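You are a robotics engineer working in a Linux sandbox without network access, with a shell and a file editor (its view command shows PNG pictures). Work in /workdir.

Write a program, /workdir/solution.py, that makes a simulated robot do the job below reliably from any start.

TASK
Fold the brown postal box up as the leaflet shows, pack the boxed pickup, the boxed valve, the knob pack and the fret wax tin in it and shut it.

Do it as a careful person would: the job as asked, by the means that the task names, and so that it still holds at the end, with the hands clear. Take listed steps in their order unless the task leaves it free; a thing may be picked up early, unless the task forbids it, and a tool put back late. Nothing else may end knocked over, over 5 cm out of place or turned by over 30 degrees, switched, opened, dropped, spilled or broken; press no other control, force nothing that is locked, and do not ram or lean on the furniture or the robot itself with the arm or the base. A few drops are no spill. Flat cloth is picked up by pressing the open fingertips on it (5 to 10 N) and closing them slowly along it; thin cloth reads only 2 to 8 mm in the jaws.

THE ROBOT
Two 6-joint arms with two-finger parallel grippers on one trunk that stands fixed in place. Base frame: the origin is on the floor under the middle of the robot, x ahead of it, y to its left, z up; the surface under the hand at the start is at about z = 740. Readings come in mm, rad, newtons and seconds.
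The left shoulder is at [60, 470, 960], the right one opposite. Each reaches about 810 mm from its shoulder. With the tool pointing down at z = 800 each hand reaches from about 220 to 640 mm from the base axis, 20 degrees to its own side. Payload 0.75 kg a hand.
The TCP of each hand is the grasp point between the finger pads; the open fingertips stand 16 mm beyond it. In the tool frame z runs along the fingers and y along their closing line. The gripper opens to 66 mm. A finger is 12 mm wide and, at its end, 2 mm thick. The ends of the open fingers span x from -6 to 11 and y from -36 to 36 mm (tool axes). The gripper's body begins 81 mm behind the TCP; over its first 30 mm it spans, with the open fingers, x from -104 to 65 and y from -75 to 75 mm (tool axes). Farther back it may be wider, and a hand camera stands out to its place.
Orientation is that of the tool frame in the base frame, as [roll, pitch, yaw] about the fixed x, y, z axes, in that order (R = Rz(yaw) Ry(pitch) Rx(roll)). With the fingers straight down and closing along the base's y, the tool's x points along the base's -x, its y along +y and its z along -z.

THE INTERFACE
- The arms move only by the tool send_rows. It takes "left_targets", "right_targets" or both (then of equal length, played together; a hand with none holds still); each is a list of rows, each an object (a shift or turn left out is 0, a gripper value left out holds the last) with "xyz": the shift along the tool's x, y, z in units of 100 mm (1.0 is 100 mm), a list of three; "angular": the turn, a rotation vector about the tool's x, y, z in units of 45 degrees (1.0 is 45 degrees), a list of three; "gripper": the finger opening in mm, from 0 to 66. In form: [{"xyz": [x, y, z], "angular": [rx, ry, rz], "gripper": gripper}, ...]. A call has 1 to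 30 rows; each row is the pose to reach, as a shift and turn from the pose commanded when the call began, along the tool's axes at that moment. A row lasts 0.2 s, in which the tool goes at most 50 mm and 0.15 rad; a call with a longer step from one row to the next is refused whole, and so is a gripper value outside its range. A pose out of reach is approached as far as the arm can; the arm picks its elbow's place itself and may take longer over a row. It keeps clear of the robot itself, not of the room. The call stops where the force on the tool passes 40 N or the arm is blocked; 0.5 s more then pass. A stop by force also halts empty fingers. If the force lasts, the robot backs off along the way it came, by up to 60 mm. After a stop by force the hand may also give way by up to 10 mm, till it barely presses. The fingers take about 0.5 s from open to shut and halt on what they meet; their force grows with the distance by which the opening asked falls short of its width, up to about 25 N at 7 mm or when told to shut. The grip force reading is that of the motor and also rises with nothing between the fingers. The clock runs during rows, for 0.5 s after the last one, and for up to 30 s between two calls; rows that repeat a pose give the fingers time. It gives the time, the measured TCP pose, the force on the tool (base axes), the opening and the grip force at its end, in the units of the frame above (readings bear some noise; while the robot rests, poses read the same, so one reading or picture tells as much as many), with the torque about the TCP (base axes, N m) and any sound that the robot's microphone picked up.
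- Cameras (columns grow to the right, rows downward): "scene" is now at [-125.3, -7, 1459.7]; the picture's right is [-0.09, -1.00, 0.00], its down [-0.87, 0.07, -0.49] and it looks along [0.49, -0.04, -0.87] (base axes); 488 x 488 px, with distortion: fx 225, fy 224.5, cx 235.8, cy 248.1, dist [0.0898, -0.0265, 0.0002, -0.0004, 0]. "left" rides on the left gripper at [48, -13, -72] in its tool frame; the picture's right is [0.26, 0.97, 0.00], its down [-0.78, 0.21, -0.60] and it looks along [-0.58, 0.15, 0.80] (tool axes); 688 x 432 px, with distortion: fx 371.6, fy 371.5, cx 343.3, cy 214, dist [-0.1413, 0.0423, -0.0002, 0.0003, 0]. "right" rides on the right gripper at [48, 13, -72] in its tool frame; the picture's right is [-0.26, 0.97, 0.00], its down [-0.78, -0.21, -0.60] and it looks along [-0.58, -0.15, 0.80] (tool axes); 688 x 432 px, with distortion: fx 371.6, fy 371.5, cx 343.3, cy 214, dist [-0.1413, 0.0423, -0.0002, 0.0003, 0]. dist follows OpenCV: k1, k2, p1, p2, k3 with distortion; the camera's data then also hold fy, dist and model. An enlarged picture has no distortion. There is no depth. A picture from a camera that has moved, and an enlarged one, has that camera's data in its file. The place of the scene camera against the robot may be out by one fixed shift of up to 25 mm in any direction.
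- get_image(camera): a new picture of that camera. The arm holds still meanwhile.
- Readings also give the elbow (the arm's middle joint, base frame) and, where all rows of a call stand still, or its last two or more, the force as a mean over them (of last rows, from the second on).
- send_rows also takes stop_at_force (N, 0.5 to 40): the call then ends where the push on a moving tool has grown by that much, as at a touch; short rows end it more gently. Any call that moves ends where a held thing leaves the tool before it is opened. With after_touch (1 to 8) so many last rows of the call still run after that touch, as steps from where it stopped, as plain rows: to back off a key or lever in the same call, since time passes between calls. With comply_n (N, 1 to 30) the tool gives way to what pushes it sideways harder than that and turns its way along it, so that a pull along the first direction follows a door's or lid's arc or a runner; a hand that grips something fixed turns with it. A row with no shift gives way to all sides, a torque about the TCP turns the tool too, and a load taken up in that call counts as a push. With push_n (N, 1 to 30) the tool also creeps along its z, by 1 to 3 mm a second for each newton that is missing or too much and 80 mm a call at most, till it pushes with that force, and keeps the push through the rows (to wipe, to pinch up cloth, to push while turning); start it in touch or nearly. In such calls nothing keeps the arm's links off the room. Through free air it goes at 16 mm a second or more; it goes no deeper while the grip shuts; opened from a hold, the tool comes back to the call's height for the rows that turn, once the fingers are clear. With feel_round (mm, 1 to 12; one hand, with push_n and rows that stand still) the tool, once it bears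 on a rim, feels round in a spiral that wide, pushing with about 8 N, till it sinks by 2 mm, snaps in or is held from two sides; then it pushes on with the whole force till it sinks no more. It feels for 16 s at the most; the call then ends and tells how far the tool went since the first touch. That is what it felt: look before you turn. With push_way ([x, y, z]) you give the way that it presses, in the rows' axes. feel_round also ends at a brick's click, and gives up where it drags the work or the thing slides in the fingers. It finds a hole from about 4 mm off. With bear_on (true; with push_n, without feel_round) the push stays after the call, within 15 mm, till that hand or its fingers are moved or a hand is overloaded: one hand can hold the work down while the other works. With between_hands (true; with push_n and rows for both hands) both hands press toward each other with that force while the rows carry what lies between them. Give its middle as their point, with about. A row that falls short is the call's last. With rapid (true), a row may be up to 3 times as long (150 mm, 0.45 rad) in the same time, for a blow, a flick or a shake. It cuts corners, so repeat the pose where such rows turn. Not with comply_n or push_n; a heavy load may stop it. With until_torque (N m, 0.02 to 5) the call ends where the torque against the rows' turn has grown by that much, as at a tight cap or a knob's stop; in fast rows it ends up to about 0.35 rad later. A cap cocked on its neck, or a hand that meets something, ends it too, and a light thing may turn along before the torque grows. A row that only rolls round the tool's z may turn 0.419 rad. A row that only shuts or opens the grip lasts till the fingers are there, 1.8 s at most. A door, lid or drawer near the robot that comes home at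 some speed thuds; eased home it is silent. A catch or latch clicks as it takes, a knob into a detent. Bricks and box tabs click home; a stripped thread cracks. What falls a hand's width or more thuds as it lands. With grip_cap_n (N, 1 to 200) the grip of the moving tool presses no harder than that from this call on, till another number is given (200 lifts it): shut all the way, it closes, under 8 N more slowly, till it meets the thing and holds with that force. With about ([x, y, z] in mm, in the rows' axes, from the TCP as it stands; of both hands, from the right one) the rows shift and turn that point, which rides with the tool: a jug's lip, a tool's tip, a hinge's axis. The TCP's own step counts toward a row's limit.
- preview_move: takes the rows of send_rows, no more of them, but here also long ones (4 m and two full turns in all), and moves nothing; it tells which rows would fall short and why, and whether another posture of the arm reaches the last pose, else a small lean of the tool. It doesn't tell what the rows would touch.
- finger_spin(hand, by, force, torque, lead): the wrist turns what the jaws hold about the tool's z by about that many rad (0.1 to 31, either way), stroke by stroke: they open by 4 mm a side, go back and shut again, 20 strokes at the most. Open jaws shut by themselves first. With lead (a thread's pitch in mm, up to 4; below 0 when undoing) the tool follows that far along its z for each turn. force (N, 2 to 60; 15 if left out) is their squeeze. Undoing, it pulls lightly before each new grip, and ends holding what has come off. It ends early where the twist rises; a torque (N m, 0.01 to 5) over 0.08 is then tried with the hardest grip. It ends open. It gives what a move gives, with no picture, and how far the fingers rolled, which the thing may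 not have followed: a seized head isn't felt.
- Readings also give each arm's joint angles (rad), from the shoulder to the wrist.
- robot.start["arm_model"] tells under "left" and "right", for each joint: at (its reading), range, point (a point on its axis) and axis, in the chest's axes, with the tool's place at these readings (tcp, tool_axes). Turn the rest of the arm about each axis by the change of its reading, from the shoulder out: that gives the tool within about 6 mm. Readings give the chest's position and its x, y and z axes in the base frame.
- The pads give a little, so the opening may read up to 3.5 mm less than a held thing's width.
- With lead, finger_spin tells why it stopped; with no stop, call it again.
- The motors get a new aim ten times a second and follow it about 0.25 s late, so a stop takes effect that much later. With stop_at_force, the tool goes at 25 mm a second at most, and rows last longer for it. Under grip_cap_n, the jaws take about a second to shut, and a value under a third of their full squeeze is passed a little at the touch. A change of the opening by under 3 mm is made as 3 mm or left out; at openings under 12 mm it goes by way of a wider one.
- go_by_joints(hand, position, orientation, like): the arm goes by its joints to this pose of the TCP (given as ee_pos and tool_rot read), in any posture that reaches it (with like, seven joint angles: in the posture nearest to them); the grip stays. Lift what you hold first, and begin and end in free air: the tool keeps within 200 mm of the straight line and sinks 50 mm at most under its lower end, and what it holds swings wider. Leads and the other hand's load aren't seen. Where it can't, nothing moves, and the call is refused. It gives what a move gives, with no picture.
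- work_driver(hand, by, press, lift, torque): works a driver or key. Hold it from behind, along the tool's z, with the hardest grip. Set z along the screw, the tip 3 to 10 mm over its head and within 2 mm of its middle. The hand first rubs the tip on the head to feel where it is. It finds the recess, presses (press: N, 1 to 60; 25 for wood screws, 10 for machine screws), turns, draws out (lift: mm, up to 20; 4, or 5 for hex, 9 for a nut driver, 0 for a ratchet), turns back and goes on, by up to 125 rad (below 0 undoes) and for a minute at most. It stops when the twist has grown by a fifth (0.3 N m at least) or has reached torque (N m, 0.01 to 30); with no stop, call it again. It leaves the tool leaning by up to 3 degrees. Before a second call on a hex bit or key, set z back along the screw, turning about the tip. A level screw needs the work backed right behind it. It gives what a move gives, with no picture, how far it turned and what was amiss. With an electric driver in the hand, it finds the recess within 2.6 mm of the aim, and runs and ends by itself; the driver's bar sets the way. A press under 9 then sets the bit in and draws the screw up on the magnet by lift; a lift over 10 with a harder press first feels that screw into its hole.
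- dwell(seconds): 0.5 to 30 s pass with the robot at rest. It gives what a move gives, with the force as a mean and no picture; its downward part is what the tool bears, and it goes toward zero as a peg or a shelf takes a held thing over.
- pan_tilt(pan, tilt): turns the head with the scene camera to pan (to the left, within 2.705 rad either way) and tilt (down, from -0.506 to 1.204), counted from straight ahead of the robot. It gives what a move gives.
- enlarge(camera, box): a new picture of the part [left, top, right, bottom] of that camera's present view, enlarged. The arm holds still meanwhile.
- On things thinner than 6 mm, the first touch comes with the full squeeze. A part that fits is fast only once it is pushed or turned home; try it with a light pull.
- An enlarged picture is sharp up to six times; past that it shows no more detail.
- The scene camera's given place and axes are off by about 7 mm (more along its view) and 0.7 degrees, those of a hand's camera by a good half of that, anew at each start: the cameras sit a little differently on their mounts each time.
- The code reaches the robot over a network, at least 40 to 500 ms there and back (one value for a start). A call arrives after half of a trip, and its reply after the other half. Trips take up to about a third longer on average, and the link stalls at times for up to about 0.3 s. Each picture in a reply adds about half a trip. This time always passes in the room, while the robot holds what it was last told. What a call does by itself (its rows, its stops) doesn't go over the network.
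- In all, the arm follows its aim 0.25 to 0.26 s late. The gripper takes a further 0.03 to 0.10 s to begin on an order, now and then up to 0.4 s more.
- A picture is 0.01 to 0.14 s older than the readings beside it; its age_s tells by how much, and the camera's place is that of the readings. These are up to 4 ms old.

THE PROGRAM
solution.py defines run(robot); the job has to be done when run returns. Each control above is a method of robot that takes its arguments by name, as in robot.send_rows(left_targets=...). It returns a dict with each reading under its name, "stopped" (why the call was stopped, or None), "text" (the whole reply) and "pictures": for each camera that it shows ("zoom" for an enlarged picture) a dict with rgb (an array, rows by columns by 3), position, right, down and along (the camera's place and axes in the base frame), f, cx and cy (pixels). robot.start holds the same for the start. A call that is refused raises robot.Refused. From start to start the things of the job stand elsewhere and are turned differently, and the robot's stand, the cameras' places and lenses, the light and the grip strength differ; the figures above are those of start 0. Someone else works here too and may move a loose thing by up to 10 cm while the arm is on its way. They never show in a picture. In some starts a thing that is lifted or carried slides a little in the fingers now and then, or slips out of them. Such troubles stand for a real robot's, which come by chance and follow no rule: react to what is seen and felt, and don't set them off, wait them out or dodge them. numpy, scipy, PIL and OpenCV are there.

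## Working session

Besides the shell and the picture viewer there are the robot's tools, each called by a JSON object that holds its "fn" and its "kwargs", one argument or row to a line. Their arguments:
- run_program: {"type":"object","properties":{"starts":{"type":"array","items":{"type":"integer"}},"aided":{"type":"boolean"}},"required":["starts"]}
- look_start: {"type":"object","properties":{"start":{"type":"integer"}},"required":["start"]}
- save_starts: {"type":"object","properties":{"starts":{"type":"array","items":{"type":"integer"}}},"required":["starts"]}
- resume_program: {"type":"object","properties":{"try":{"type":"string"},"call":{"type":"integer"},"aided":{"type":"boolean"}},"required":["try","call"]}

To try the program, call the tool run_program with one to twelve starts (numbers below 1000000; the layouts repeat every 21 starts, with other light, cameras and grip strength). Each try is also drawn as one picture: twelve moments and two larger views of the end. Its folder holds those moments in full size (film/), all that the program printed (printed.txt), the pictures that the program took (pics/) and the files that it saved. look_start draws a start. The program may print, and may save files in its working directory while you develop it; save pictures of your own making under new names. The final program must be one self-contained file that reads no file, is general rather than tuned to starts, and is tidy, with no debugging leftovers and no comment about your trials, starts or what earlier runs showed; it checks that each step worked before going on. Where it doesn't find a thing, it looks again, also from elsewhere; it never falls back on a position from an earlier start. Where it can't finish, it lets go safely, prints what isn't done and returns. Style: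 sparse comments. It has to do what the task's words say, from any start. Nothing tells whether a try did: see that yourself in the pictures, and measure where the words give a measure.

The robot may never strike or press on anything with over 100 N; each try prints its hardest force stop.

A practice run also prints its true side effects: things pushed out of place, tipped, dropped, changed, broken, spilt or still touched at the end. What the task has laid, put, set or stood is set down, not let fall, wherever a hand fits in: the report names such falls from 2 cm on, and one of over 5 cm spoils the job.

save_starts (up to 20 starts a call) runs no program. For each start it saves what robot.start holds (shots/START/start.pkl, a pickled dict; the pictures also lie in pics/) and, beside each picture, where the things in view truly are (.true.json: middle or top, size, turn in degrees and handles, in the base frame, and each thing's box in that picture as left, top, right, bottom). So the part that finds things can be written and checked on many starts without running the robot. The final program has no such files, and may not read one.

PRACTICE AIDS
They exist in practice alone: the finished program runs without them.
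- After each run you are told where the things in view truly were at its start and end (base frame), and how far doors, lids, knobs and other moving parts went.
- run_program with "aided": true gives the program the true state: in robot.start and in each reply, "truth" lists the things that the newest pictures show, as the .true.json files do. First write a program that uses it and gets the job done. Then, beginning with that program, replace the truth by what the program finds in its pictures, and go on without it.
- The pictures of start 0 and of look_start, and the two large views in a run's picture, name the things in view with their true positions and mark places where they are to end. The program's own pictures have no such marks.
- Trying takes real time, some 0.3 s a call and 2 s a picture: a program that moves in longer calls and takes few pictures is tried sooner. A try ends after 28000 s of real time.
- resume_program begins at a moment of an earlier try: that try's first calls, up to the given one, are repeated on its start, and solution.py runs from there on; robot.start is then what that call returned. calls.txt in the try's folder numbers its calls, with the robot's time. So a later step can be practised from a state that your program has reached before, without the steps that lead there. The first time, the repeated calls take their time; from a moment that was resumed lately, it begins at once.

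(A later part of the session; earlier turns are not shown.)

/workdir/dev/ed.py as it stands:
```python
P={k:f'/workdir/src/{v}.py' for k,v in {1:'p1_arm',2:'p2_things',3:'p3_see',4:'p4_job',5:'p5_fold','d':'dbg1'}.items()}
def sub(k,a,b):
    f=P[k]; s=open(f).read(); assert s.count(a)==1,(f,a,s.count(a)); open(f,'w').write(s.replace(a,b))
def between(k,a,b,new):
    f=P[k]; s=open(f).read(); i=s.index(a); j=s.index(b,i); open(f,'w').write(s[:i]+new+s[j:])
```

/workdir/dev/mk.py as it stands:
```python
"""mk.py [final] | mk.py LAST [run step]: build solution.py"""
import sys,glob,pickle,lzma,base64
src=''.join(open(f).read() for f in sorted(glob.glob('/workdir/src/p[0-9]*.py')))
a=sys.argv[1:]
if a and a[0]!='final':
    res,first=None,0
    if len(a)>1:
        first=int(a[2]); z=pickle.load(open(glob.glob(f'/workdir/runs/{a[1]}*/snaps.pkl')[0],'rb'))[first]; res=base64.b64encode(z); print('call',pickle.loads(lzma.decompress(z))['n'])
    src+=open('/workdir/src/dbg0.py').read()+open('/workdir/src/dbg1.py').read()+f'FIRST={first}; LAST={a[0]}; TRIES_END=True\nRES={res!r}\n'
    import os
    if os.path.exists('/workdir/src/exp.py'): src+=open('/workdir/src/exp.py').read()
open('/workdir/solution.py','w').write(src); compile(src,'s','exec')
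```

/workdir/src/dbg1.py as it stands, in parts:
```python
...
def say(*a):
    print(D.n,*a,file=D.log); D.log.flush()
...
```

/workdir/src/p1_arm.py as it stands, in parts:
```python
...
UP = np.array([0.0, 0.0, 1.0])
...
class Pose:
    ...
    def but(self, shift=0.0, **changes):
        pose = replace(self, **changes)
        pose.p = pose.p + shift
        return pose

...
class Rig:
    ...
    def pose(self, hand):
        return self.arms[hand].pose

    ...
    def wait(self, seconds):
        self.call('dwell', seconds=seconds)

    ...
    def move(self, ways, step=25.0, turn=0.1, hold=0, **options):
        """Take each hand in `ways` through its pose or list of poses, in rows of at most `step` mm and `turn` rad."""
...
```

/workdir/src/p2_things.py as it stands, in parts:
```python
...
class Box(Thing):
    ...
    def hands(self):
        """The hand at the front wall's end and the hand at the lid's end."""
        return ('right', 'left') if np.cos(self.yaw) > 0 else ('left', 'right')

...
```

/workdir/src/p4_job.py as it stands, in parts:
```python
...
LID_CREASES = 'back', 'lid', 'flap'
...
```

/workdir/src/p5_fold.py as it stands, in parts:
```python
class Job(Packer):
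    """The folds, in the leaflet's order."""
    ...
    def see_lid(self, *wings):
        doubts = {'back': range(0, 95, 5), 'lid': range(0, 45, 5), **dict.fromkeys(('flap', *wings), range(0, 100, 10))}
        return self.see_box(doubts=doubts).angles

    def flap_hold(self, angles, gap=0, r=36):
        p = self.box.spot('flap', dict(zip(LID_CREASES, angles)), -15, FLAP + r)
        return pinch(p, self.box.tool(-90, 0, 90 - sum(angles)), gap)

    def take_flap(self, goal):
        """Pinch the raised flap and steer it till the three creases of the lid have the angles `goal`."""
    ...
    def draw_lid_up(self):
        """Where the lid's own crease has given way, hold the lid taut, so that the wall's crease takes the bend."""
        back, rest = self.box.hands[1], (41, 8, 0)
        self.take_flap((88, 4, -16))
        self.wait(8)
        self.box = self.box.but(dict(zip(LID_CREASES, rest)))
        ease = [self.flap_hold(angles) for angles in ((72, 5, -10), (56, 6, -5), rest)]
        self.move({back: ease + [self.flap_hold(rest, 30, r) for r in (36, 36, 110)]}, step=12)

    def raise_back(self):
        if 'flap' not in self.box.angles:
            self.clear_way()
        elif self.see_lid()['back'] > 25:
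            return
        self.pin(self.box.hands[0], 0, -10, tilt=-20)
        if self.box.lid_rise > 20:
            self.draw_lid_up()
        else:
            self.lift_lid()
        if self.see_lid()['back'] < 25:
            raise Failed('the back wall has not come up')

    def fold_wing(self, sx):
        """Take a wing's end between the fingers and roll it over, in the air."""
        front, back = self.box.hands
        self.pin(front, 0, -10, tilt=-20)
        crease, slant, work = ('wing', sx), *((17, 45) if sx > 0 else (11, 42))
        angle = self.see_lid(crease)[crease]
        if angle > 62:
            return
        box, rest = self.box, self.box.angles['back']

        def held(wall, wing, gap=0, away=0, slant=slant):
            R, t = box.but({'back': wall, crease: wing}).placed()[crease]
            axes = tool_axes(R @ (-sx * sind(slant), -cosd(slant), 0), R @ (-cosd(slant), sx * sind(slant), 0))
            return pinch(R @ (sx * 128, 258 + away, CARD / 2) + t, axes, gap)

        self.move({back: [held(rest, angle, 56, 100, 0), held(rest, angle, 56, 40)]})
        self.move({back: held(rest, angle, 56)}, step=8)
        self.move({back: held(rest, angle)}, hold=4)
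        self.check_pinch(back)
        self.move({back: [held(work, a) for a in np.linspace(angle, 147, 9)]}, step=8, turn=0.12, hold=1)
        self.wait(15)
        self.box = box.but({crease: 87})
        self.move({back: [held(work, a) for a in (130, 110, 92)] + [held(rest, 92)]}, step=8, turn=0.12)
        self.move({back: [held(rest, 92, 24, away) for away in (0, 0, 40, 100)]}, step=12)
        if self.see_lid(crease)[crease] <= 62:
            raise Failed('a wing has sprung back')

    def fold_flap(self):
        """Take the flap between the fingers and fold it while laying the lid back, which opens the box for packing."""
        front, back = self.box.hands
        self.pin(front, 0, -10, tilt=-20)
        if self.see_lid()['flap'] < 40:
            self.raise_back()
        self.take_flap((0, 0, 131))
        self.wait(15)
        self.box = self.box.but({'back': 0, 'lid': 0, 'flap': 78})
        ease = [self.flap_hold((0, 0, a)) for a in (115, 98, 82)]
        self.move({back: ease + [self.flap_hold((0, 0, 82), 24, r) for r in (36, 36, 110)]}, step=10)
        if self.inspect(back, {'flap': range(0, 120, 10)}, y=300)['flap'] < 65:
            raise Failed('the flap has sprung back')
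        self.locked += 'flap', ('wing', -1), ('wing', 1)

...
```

```bash
cd /workdir; cut -c1-200 runs/066_start105/log.txt | grep -vE "reach:|FIND|pin:|park" | head -40
```

```text
334 ==== STEP 10 raise the back wall t=860 cpu=1
335   m swing:778<aside:787 l [  0. 209. 130.] e[ 2.5 -1.4  1.4] g0.0/0 F[ 1. -1. -2.]
337   m swing:778<aside:787 r [  -4. -132.  170.] e[-0.3 -1.1 -1. ] g0.0/0 F[ 5.  4. -1.]
340 SEE clear_way:1109<raise_back:1427 [403.1 -31.8] 0.3 err[-4.1 -3.1] -0.2  
352   m scoop:1175<lift_lid:1397 l [ -0. 332.   0.] e[-0.3 -0.6  0.3] g61.4/60 F[-5. 12.  9.] r [ -1. -11.   3.] e[ 0.8  1.4 -0.7] g0.0/0 F[ 4. -4. 20.]
353   m scoop:1180<lift_lid:1397 l [  0. 314.  35.] e[ 0.6  0.6 -0.9] g61.8/60 F[-1. 10.  0.]
354   m scoop:1184<lift_lid:1397 l [ -0. 341.   7.] e[-0.7 -0.5  1.2] g59.9/60 F[ 1. -2.  4.] r [ -1. -11.   3.] e[0.9 1.4 0. ] g0.0/0 F[-4. -5. 13.]
355 SEE scoop:1185<lift_lid:1397 [403.8 -30.5] 0.2 err[-3.9 -2.6] -0.2 flap=13(22) 
358   m lift_lid:1407<raise_back:1434 l [  0. 320.   2.] e[ 1.4 -0.1  0.4] g59.9/60 F[-6.  2.  4.]
362   m lift_lid:1413<raise_back:1434 l [ -0. 244. 144.] e[-1.2 -0.7 -1.3] g59.9/60 F[ 5. -3. -2.]
364 SEE see_lid:1380<raise_back:1435 [403.9 -30.9] 0.2 err[-4.5 10.3] -0.1 flap=26(24) back=31 lid=21 
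364 ==== STEP 11 fold a wing in t=936 cpu=4
365 SEE see_lid:1380<fold_wing:1443 [404.1 -30.6] 0.2 err[-4.3 10.6] -0.1 flap=25 back=30 lid=23 w+=1 
366   m fold_wing:1453<logged:1651 l [128. 226. 158.] e[ 0.2  2.7 -1.2] g57.0/56 F[-12.   3.  -1.]
367   m fold_wing:1454<logged:1651 l [128. 202. 126.] e[-1.1  1.  -1.4] g57.0/56 F[-10.   4.   1.]
368   m fold_wing:1455<logged:1651 l [128. 202. 126.] e[-0.9 -0.5 -1.4] g1.9/0 F[-10.   5.   2.]
368 FAILED the left hand cannot reach [531. 132. 895.] | fold_wing:1457 move:250 plan:234 aim:159
369   m withdraw:807 l [128. 202. 126.] e[-0.4 -0.6 -0.8] g41.8/42 F[-10.   4.   1.]
371   m withdraw:807 r [ -1. -11.   3.] e[1.  2.5 0.1] g0.0/0 F[-4. -6.  6.]
384 SEE see_lid:1380<fold_wing:1443 [403.6 -31.1] -0.0 err[-4.2  9.5] -0.2 flap=24 back=28 lid=24 w+=1 
385   m fold_wing:1453<logged:1651 l [128. 229. 155.] e[-0.6 -0.6 -2.6] g57.0/56 F[-12.   3.  -0.]
386   m fold_wing:1454<logged:1651 l [128. 204. 124.] e[-1.2  0.1 -2.8] g57.0/56 F[-11.   4.   1.]
387   m fold_wing:1455<logged:1651 l [128. 204. 124.] e[-0.  -1.4 -2. ] g1.9/0 F[-12.   5.   2.]
387 FAILED the left hand cannot reach [532. 132. 894.] | fold_wing:1457 move:250 plan:234 aim:159
388   m withdraw:807 l [128. 204. 124.] e[ 0.4 -1.5 -2.1] g41.8/42 F[-3.  1.  3.]
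389   m withdraw:809 l [143. 233. 215.] e[-0.7 -0.3 -6. ] g41.8/42 F[ 1.  1. -3.]
390   m withdraw:807 r [ -0. -10.   3.] e[0.5 2.  0.1] g0.0/0 F[-6. -8.  3.]
403 SEE see_lid:1380<fold_wing:1443 [404.8 -29.9] 0.1 err[-3.9  9.3] -0.2 flap=24 back=27 lid=24 w+=2 
404   m fold_wing:1453<logged:1651 l [128. 231. 153.] e[-0.5 -1.1 -1.4] g57.0/56 F[-11.   3.  -0.]
405   m fold_wing:1454<logged:1651 l [128. 206. 122.] e[-1.9 -0.5 -1.7] g57.0/56 F[-11.   4.   1.]
406   m fold_wing:1455<logged:1651 l [128. 206. 122.] e[-0.5 -1.4 -2.7] g1.9/0 F[-1.  3.  3.]
406 FAILED the left hand cannot reach [533. 133. 894.] | fold_wing:1457 move:250 plan:234 aim:159
407   m withdraw:807 l [128. 206. 122.] e[-0.4 -1.4 -3.7] g42.2/42 F[-3.  2.  1.]
409   m withdraw:807 r [ -1. -11.   3.] e[0.  2.6 0.1] g0.0/0 F[-2. -2.  4.]
422 SEE see_lid:1380<fold_wing:1443 [403.  -31.1] 1.6 err[-4.  9.] -0.1 flap=24 back=27 lid=23 w+=2 
423   m fold_wing:1453<logged:1651 l [128. 233. 151.] e[-1.1  0.4 -0.1] g57.0/56 F[-10.   3.   0.]
424   m fold_wing:1454<logged:1651 l [128. 207. 121.] e[-1.3 -0.9 -1. ] g57.0/56 F[-11.   3.   2.]
425   m fold_wing:1455<logged:1651 l [128. 207. 121.] e[-0.3 -1.9 -0.7] g1.9/0 F[-7.  4.  3.]
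425 FAILED the left hand cannot reach [525. 130. 897.] | fold_wing:1457 move:250 plan:234 aim:159
426   m withdraw:807 l [128. 207. 121.] e[ 0.5 -1.8 -1. ] g41.8/42 F[-8.  2.  2.]
```

```bash
cd /workdir/dev; python3 - <<'E'
from ed import *
sub(5,"""        self.take_flap((88, 4, -16))
        self.wait(8)
""","""        self.take_flap((88, 0, -14))
        self.move({back: self.pose(back).but(push=3 * UP)}, hold=1)
        self.wait(10)
""")
sub(5,"((72, 5, -10), (56, 6, -5), rest)]","((72, 3, -10), (56, 6, -5), rest)]")
sub(5,"""        elif self.see_lid()['back'] > 25:
            return
""","""        elif self.see_lid()['back'] > 34:
            return
""")
sub(5,"""        if self.see_lid()['back'] < 25:
            raise""","""        if self.see_lid()['back'] <= 34:
            raise""")
sub(5,"""        crease, slant, work = ('wing', sx), *((17, 45) if sx > 0 else (11, 42))
""","""        crease, slant, rise = ('wing', sx), *((17, 49) if sx > 0 else (11, 46))
""")
sub(5,"""        box, rest = self.box, self.box.angles['back']
""","""        box, rest, work = self.box, self.box.angles['back'], rise - max(4, self.box.angles['lid'])
""")
sub(5,"""        if self.see_lid()['flap'] < 40:
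            self.raise_back()
""","""        if self.see_lid()['flap'] < 40 and self.box.lid_rise < 25:
            self.raise_back()
""")
E
python3 mk.py final;  for n in 3 6; do echo == $n; LIDREST=18 BENT=28,22,24 python3 fake2.py $n | grep -E "raised|The box|Not done|cannot|REACH"; done; python3 mk.py 18 063_start105 10
```

```text
== 3
raised 41 8
The box is folded, packed and shut.
== 6
raised 41 8
The box is folded, packed and shut.
call 334
```

{"fn": "resume_program", "kwargs": {
  "try": "063_start105",
  "call": 334,
  "aided": true
}}

```text
start 105: the program ran to its end; ended at 1389 s after 192 calls; force stops 0; side effects: none; picture: runs/067_start105/film.png
truly, at the start (base frame, mm): brown postal box middle [436.0, -85.0, 741.0], turned 2.0 degrees; boxed pickup middle [492.0, -532.0, 752.0], turned 61.0 degrees; brown postal box inside top [436.0, -83.0, 743.0], turned 2.0 degrees; boxed valve middle [292.0, -380.0, 753.0], turned 47.0 degrees; knob pack middle [282.0, 264.0, 751.0], turned 91.0 degrees; fret wax tin middle [428.0, 317.0, 750.0], turned -113.0 degrees; brown postal box left lid wing middle [316.0, 125.0, 741.0], turned to 0.0 degrees (shut 90.0, open 0.0); brown postal box left back ear middle [309.0, 18.0, 741.0], turned to 0.0 degrees (shut 90.0, open 0.0); brown postal box lid middle [428.0, 126.0, 741.0], turned to 0.0 degrees (shut 90.0, open 0.0); brown postal box back wall middle [432.0, 23.0, 741.0], turned to -0.0 degrees (shut 90.0, open 0.0); brown postal box inner wall middle [443.0, -252.0, 741.0], turned to -0.0 degrees (shut 90.0, open 0.0); brown postal box lid flap middle [424.0, 225.0, 741.0], turned to 0.0 degrees (shut 90.0, open 0.0); brown postal box left side middle [313.0, -90.0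, 741.0], turned to 0.0 degrees (shut 90.0, open 0.0); brown postal box wall top middle [442.0, -223.0, 741.0], turned to -0.0 degrees (shut 90.0, open 0.0); brown postal box front wall middle [440.0, -193.0, 741.0], turned to -0.0 degrees (shut 90.0, open 0.0); brown postal box right lid wing middle [540.0, 134.0, 741.0], turned to 0.0 degrees (shut 90.0, open 0.0)
truly, at the end (base frame, mm): brown postal box middle [409.0, -24.0, 741.0], turned -1.0 degrees; fret wax tin middle [365.0, -52.0, 753.0], turned 6.0 degrees; brown postal box wall top middle [408.0, -102.0, 795.0], turned to 89.2 degrees (shut 90.0, open 0.0); brown postal box left front ear middle [341.0, -102.0, 768.0], turned to 89.6 degrees (shut 90.0, open 0.0); brown postal box front wall middle [408.0, -106.0, 768.0], turned to 89.5 degrees (shut 90.0, open 0.0); brown postal box inner wall middle [408.0, -99.0, 769.0], turned to 90.0 degrees (shut 90.0, open 0.0); brown postal box lid flap middle [408.0, -94.0, 766.0], turned to 85.5 degrees (shut 90.0, open 0.0); brown postal box left back ear middle [342.0, 55.0, 768.0], turned to 89.5 degrees (shut 90.0, open 0.0); brown postal box back wall middle [410.0, 59.0, 768.0], turned to 88.1 degrees (shut 90.0, open 0.0)
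truly, parts that move: brown postal box left lid wing turns from 90 (shut) to 0 (open) degrees: 0 at the start, -0.1 to 142.6 on the way, 88.1 at the end; brown postal box left back ear turns from 90 (shut) to 0 (open) degrees: 0 at the start, 0 to 89.5 on the way, 89.5 at the end; brown postal box lid turns from 90 (shut) to 0 (open) degrees: 0 at the start, 0 to 94.4 on the way, 94.4 at the end; brown postal box back wall turns from 90 (shut) to 0 (open) degrees: -0 at the start, -0.2 to 90.5 on the way, 88.1 at the end; brown postal box inner wall turns from 90 (shut) to 0 (open) degrees: -0 at the start, -0 to 90 on the way, 90 at the end; brown postal box lid flap turns from 90 (shut) to 0 (open) degrees: 0 at the start, -23.4 to 131.4 on the way, 85.5 at the end; brown postal box left side turns from 90 (shut) to 0 (open) degrees: 0 at the start, 0 to 89.8 on the way, 89.7 at the end; brown postal box wall top turns from 90 (shut) to 0 (open) degrees: -0 at the start, -0 to 90 on the way, 89.2 at the end
ALL DONE
```

```bash
cd /workdir; cut -c1-200 runs/067_start105/log.txt | grep -vE "reach:|FIND|pin:|park|swing|transit" | sed -n '1,34p'; grep -A40 "STEP 18" runs/067_start105/log.txt | grep -E "shut:|lid_gap" | cut -c1-200
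```

```text
334 ==== STEP 10 raise the back wall t=860 cpu=0
340 SEE clear_way:1109<raise_back:1428 [403.1 -31.8] 0.3 err[-4.1 -3. ] -0.2  
352   m scoop:1175<lift_lid:1397 l [  0. 332.   0.] e[-0.5 -1.2  0.3] g61.4/60 F[-6. 11.  9.] r [ -0. -11.   3.] e[ 0.7  1.  -0.5] g0.0/0 F[ 3. -6. 19.]
353   m scoop:1180<lift_lid:1397 l [  0. 314.  35.] e[ 0.3  1.7 -1.2] g62.2/60 F[-2. 11.  2.]
354   m scoop:1184<lift_lid:1397 l [  0. 341.   7.] e[-0.3 -0.2  0.7] g59.9/60 F[ 2. -1.  3.] r [ -0. -11.   3.] e[0.9 1.2 0.2] g0.0/0 F[-3. -4. 14.]
355 SEE scoop:1185<lift_lid:1397 [403.7 -30.6] 0.2 err[-3.9 -2.7] -0.2 flap=15(22) 
358   m lift_lid:1407<raise_back:1435 l [ -0. 320.   2.] e[2.1 0.  0.6] g59.9/60 F[-6.  2.  4.]
362   m lift_lid:1413<raise_back:1435 l [ -0. 244. 144.] e[-1.1 -0.6 -1.1] g59.9/60 F[ 5. -3. -2.]
364 SEE see_lid:1380<raise_back:1436 [403.9 -31. ] 0.1 err[-4.5 -3.3] -0.2 flap=24 back=41 lid=5 
364 ==== STEP 11 fold a wing in t=935 cpu=3
365 SEE see_lid:1380<fold_wing:1444 [404.  -30.8] 0.2 err[-4.4 -3.1] -0.2 flap=24 back=41 lid=5 w+=1 
366   m fold_wing:1454<logged:1652 l [128. 234. 154.] e[ 0.3  1.9 -0.9] g57.0/56 F[-11.   3.   0.]
367   m fold_wing:1455<logged:1652 l [128. 207. 126.] e[-0.6  0.9 -1.1] g57.0/56 F[-11.   4.   2.]
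368   m fold_wing:1456<logged:1652 l [128. 207. 126.] e[ 0.4 -0.6 -0.6] g1.9/0 F[-13.   4.   2.]
369   m fold_wing:1458<logged:1652 l [ 61. 186. 144.] e[ 0.9  1.4 -2.2] g1.9/0 F[10. -4. -2.]
371   m fold_wing:1461<logged:1652 l [ 91. 181. 150.] e[-0.2  0.1  0. ] g1.9/0 F[ 8. -4. -1.]
373 SEE see_lid:1380<fold_wing:1463 [404.  -29.4] 0.2 err[-3.6 -3. ] -0.1 flap=2 back=41 lid=5 w+=86 
373 ==== STEP 12 fold a wing in t=973 cpu=4
374 SEE see_lid:1380<fold_wing:1444 [403.9 -29.3] 0.2 err[-3.7 -2.9] -0.1 flap=1 back=41 lid=5 w+=86 w-=0 
375   m fold_wing:1454<logged:1652 l [-128.  235.  154.] e[ 0.3 -1.5  2.4] g55.9/56 F[1. 1. 2.]
376   m fold_wing:1455<logged:1652 l [-128.  207.  125.] e[-0.  -1.6  1.1] g55.9/56 F[-3.  4.  2.]
377   m fold_wing:1456<logged:1652 l [-128.  207.  125.] e[ 1.  -2.4  1.4] g1.9/0 F[-5.  7.  6.]
378   m fold_wing:1458<logged:1652 l [-61. 193. 139.] e[-2.6 -0.3 -0.7] g2.2/0 F[-10.   6.   3.]
380   m fold_wing:1461<logged:1652 l [-91. 181. 150.] e[ 1.1  0.9 -1.1] g1.9/0 F[ 7. -3. -1.]
382 SEE see_lid:1380<fold_wing:1463 [404.7 -29.8] -0.0 err[-4.1 -3.2] -0.2 flap=-2 back=41 lid=4 w+=86 w-=86 
382 ==== STEP 13 fold the flap in t=1013 cpu=5
383 SEE see_lid:1380<fold_flap:1470 [404.5 -29.7] -0.0 err[-4.3 -3.1] -0.2 flap=-2 back=41 lid=4 w+=86 w-=86 
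384   m take_flap:1389<fold_flap:1472 l [-15. 285. 195.] e[ 0.6 -0.7  1.5] g51.1/50 F[-5.  0.  1.]
385   m take_flap:1390<fold_flap:1472 l [-15. 256. 168.] e[-0.4  1.  -0.3] g51.1/50 F[1. 1. 4.]
386   m take_flap:1391<fold_flap:1472 l [-15. 256. 168.] e[-0.3  0.8 -0.4] g1.9/0 F[-0.  2.  3.]
387   m take_flap:1393<fold_flap:1472 l [-15. 264.  29.] e[ 0.9  0.6 -0.3] g1.9/0 F[-5.  7.  4.]
389   m fold_flap:1476<logged:1652 l [-15. 303. 110.] e[ 0.1 -0.1 -1.9] g24.1/24 F[-0. -1. -5.]
393 SEE inspect:844<fold_flap:1477 [404.7 -29. ] -0.2 err[-4.1 -2.2] -0.2 flap=79 back=0 lid=0 w+=86 w-=86 
393 ==== STEP 14 pack the boxed pickup t=1055 cpu=5
494 SEE pin:857<shut:1485 [404.6 -28.9] -0.2 err[-4.2 -3.2] -0.1 back=0(2) lid=0(2) 
495   m pin:858<shut:1485 r [-55. -77.  64.] e[1.4 1.  0.8] g0.0/0 F[-4. -3.  4.]
496   m pin:859<shut:1485 r [-55. -77.  56.] e[ 1.   0.8 -1.4] g0.0/0 F[-1. -2. 12.]
497 SEE pin:860<shut:1485 [404.7 -28.7] -0.2 err[-4.1 -3.1] -0.1 back=0(2) lid=0(2) 
498   m reach:774<shut:1500 l [ -0. 301. 100.] e[-0.6 -0.4 -1.5] g39.6/40 F[ 8. -3. -4.]
499   m reach:775<shut:1500 l [ -0. 301.  70.] e[ 0.   0.6 -0.2] g39.6/40 F[ 1. -1.  3.]
500   m shut:1501<logged:1652 l [ -0. 295.  37.] e[-2.2  0.2 -1.3] g39.6/40 F[-3.  3.  3.]
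501   m shut:1502<logged:1652 l [ -0. 295.  37.] e[-1.7 -1.7 -1.5] g1.9/0 F[-1. -1.  2.]
502   m shut:1504<logged:1652 l [  0. 198. 183.] e[-0.2 -2.1 -2.5] g1.9/0 F[-9. 11. -1.]
503   m shut:1506<logged:1652 l [ -0. 268. 144.] e[-0.8 -0.3 -4.2] g30.0/30 F[ 1.  0. -5.]
504   m reach:774<shut:1507 l [  8. 329. 136.] e[ 0.1  0.1 -0.7] g0.0/0 F[ 1. -1.  3.]
505   m reach:775<shut:1507 l [  8. 329.  17.] e[1.6 0.2 2.6] g0.0/0 F[-6.  0.  3.]
507   m shut:1511<logged:1652 l [  8. -34. 131.] e[ 0.7  0.9 -3.4] g0.0/0 F[-6.  8.  2.]
508   m shut:1512<logged:1652 r [ -45. -105.   78.] e[ 0.5 -0.2  0.6] g0.0/0 F[ 5.  3. -5.]
509   m shut:1515<logged:1652 r [-45. -92.  88.] e[1.2 0.1 0.2] g0.0/0 F[-0. -1. -6.] l [  8. -46. 110.] e[ 1.2  0.7 -2.8] g0.0/0 F[-8.  9.  1.]
510   m shut:1515<logged:1652 r [-45. -78.  86.] e[ 2.3 -0.2  0.2] g0.0/0 F[-4. -6.  4.] l [  8. -47. 107.] e[ 1.8 -0.  -1.9] g0.0/0 F[-4.  6.  3.]
511   m shut:1515<logged:1652 r [-45. -66.  83.] e[ 3.1 -1.   0.7] g0.0/0 F[-5. -6.  4.] l [  8. -48. 105.] e[ 1.3 -0.3 -2.3] g0.0/0 F[-7.  9.  3.]
512   m shut:1515<logged:1652 r [-45. -66.  74.] e[ 1.9 -0.4  1.3] g0.0/0 F[-3. -4.  5.] l [  8. -51.  94.] e[ 2.1  1.1 -2.9] g0.0/0 F[-5.  7.  3.]
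513   m shut:1515<logged:1652 r [-45. -68.  65.] e[ 1.3 -0.9 -1.3] g0.0/0 F[-3. -3.  4.] l [  8. -54.  82.] e[ 1.5 -0.3 -2.3] g0.0/0 F[-6.  9.  4.]
514   m shut:1517<logged:1652 r [ -45. -130.   80.] e[ 1.  -0.7 -0.7] g0.0/0 F[ 4.  3. -6.]
515   m shut:1518<logged:1652 l [  8. -57.  66.] e[ 1.5 -0.5 -1.1] g0.0/0 F[-7.  9.  3.]
516   m shut:1522<logged:1652 l [  8. -57.  53.] e[-0.3 -1.  -4.6] g0.0/0 F[-3.  5.  5.]
517   m shut:1522<logged:1652 l [  8. -57.  53.] e[-0.3 -0.9 -4.7] g0.0/0 F[-3.  4.  8.]
519   m shut:1524<logged:1652 l [  8. -43. 114.] e[-0.2  1.3 -6.3] g0.0/0 F[ 8. -9. -4.]
525 SEE lid_gap:1531<shut:1527 [404.4 -27.2] -0.9 err[-4.6 -3.5] -0.2 back=88 lid=90 
```

```bash
cd /workdir/dev; cat > ../src/exp.py <<'E'
def _lift(s,f=Job.lift_lid):
    f(s); k=int(s.robot.start['left_ee_pos'][1]*10)%3
    if k==0: return
    back=s.box.hands[1]; s.see_lid(); say('BENDING',k)
    goal,rest=(((3,58,23),(6,26,23)),((22,46,23),(26,22,23)))[k-1]
    s.take_flap(goal); s.wait(10); s.box=s.box.but(dict(zip(LID_CREASES,rest)))
    s.move({back:[s.flap_hold(rest)]+[s.flap_hold(rest,30,r) for r in (36,36,110)]},step=12)
Job.lift_lid=_lift
E
python3 mk.py 18
```

```text
(no output)
```

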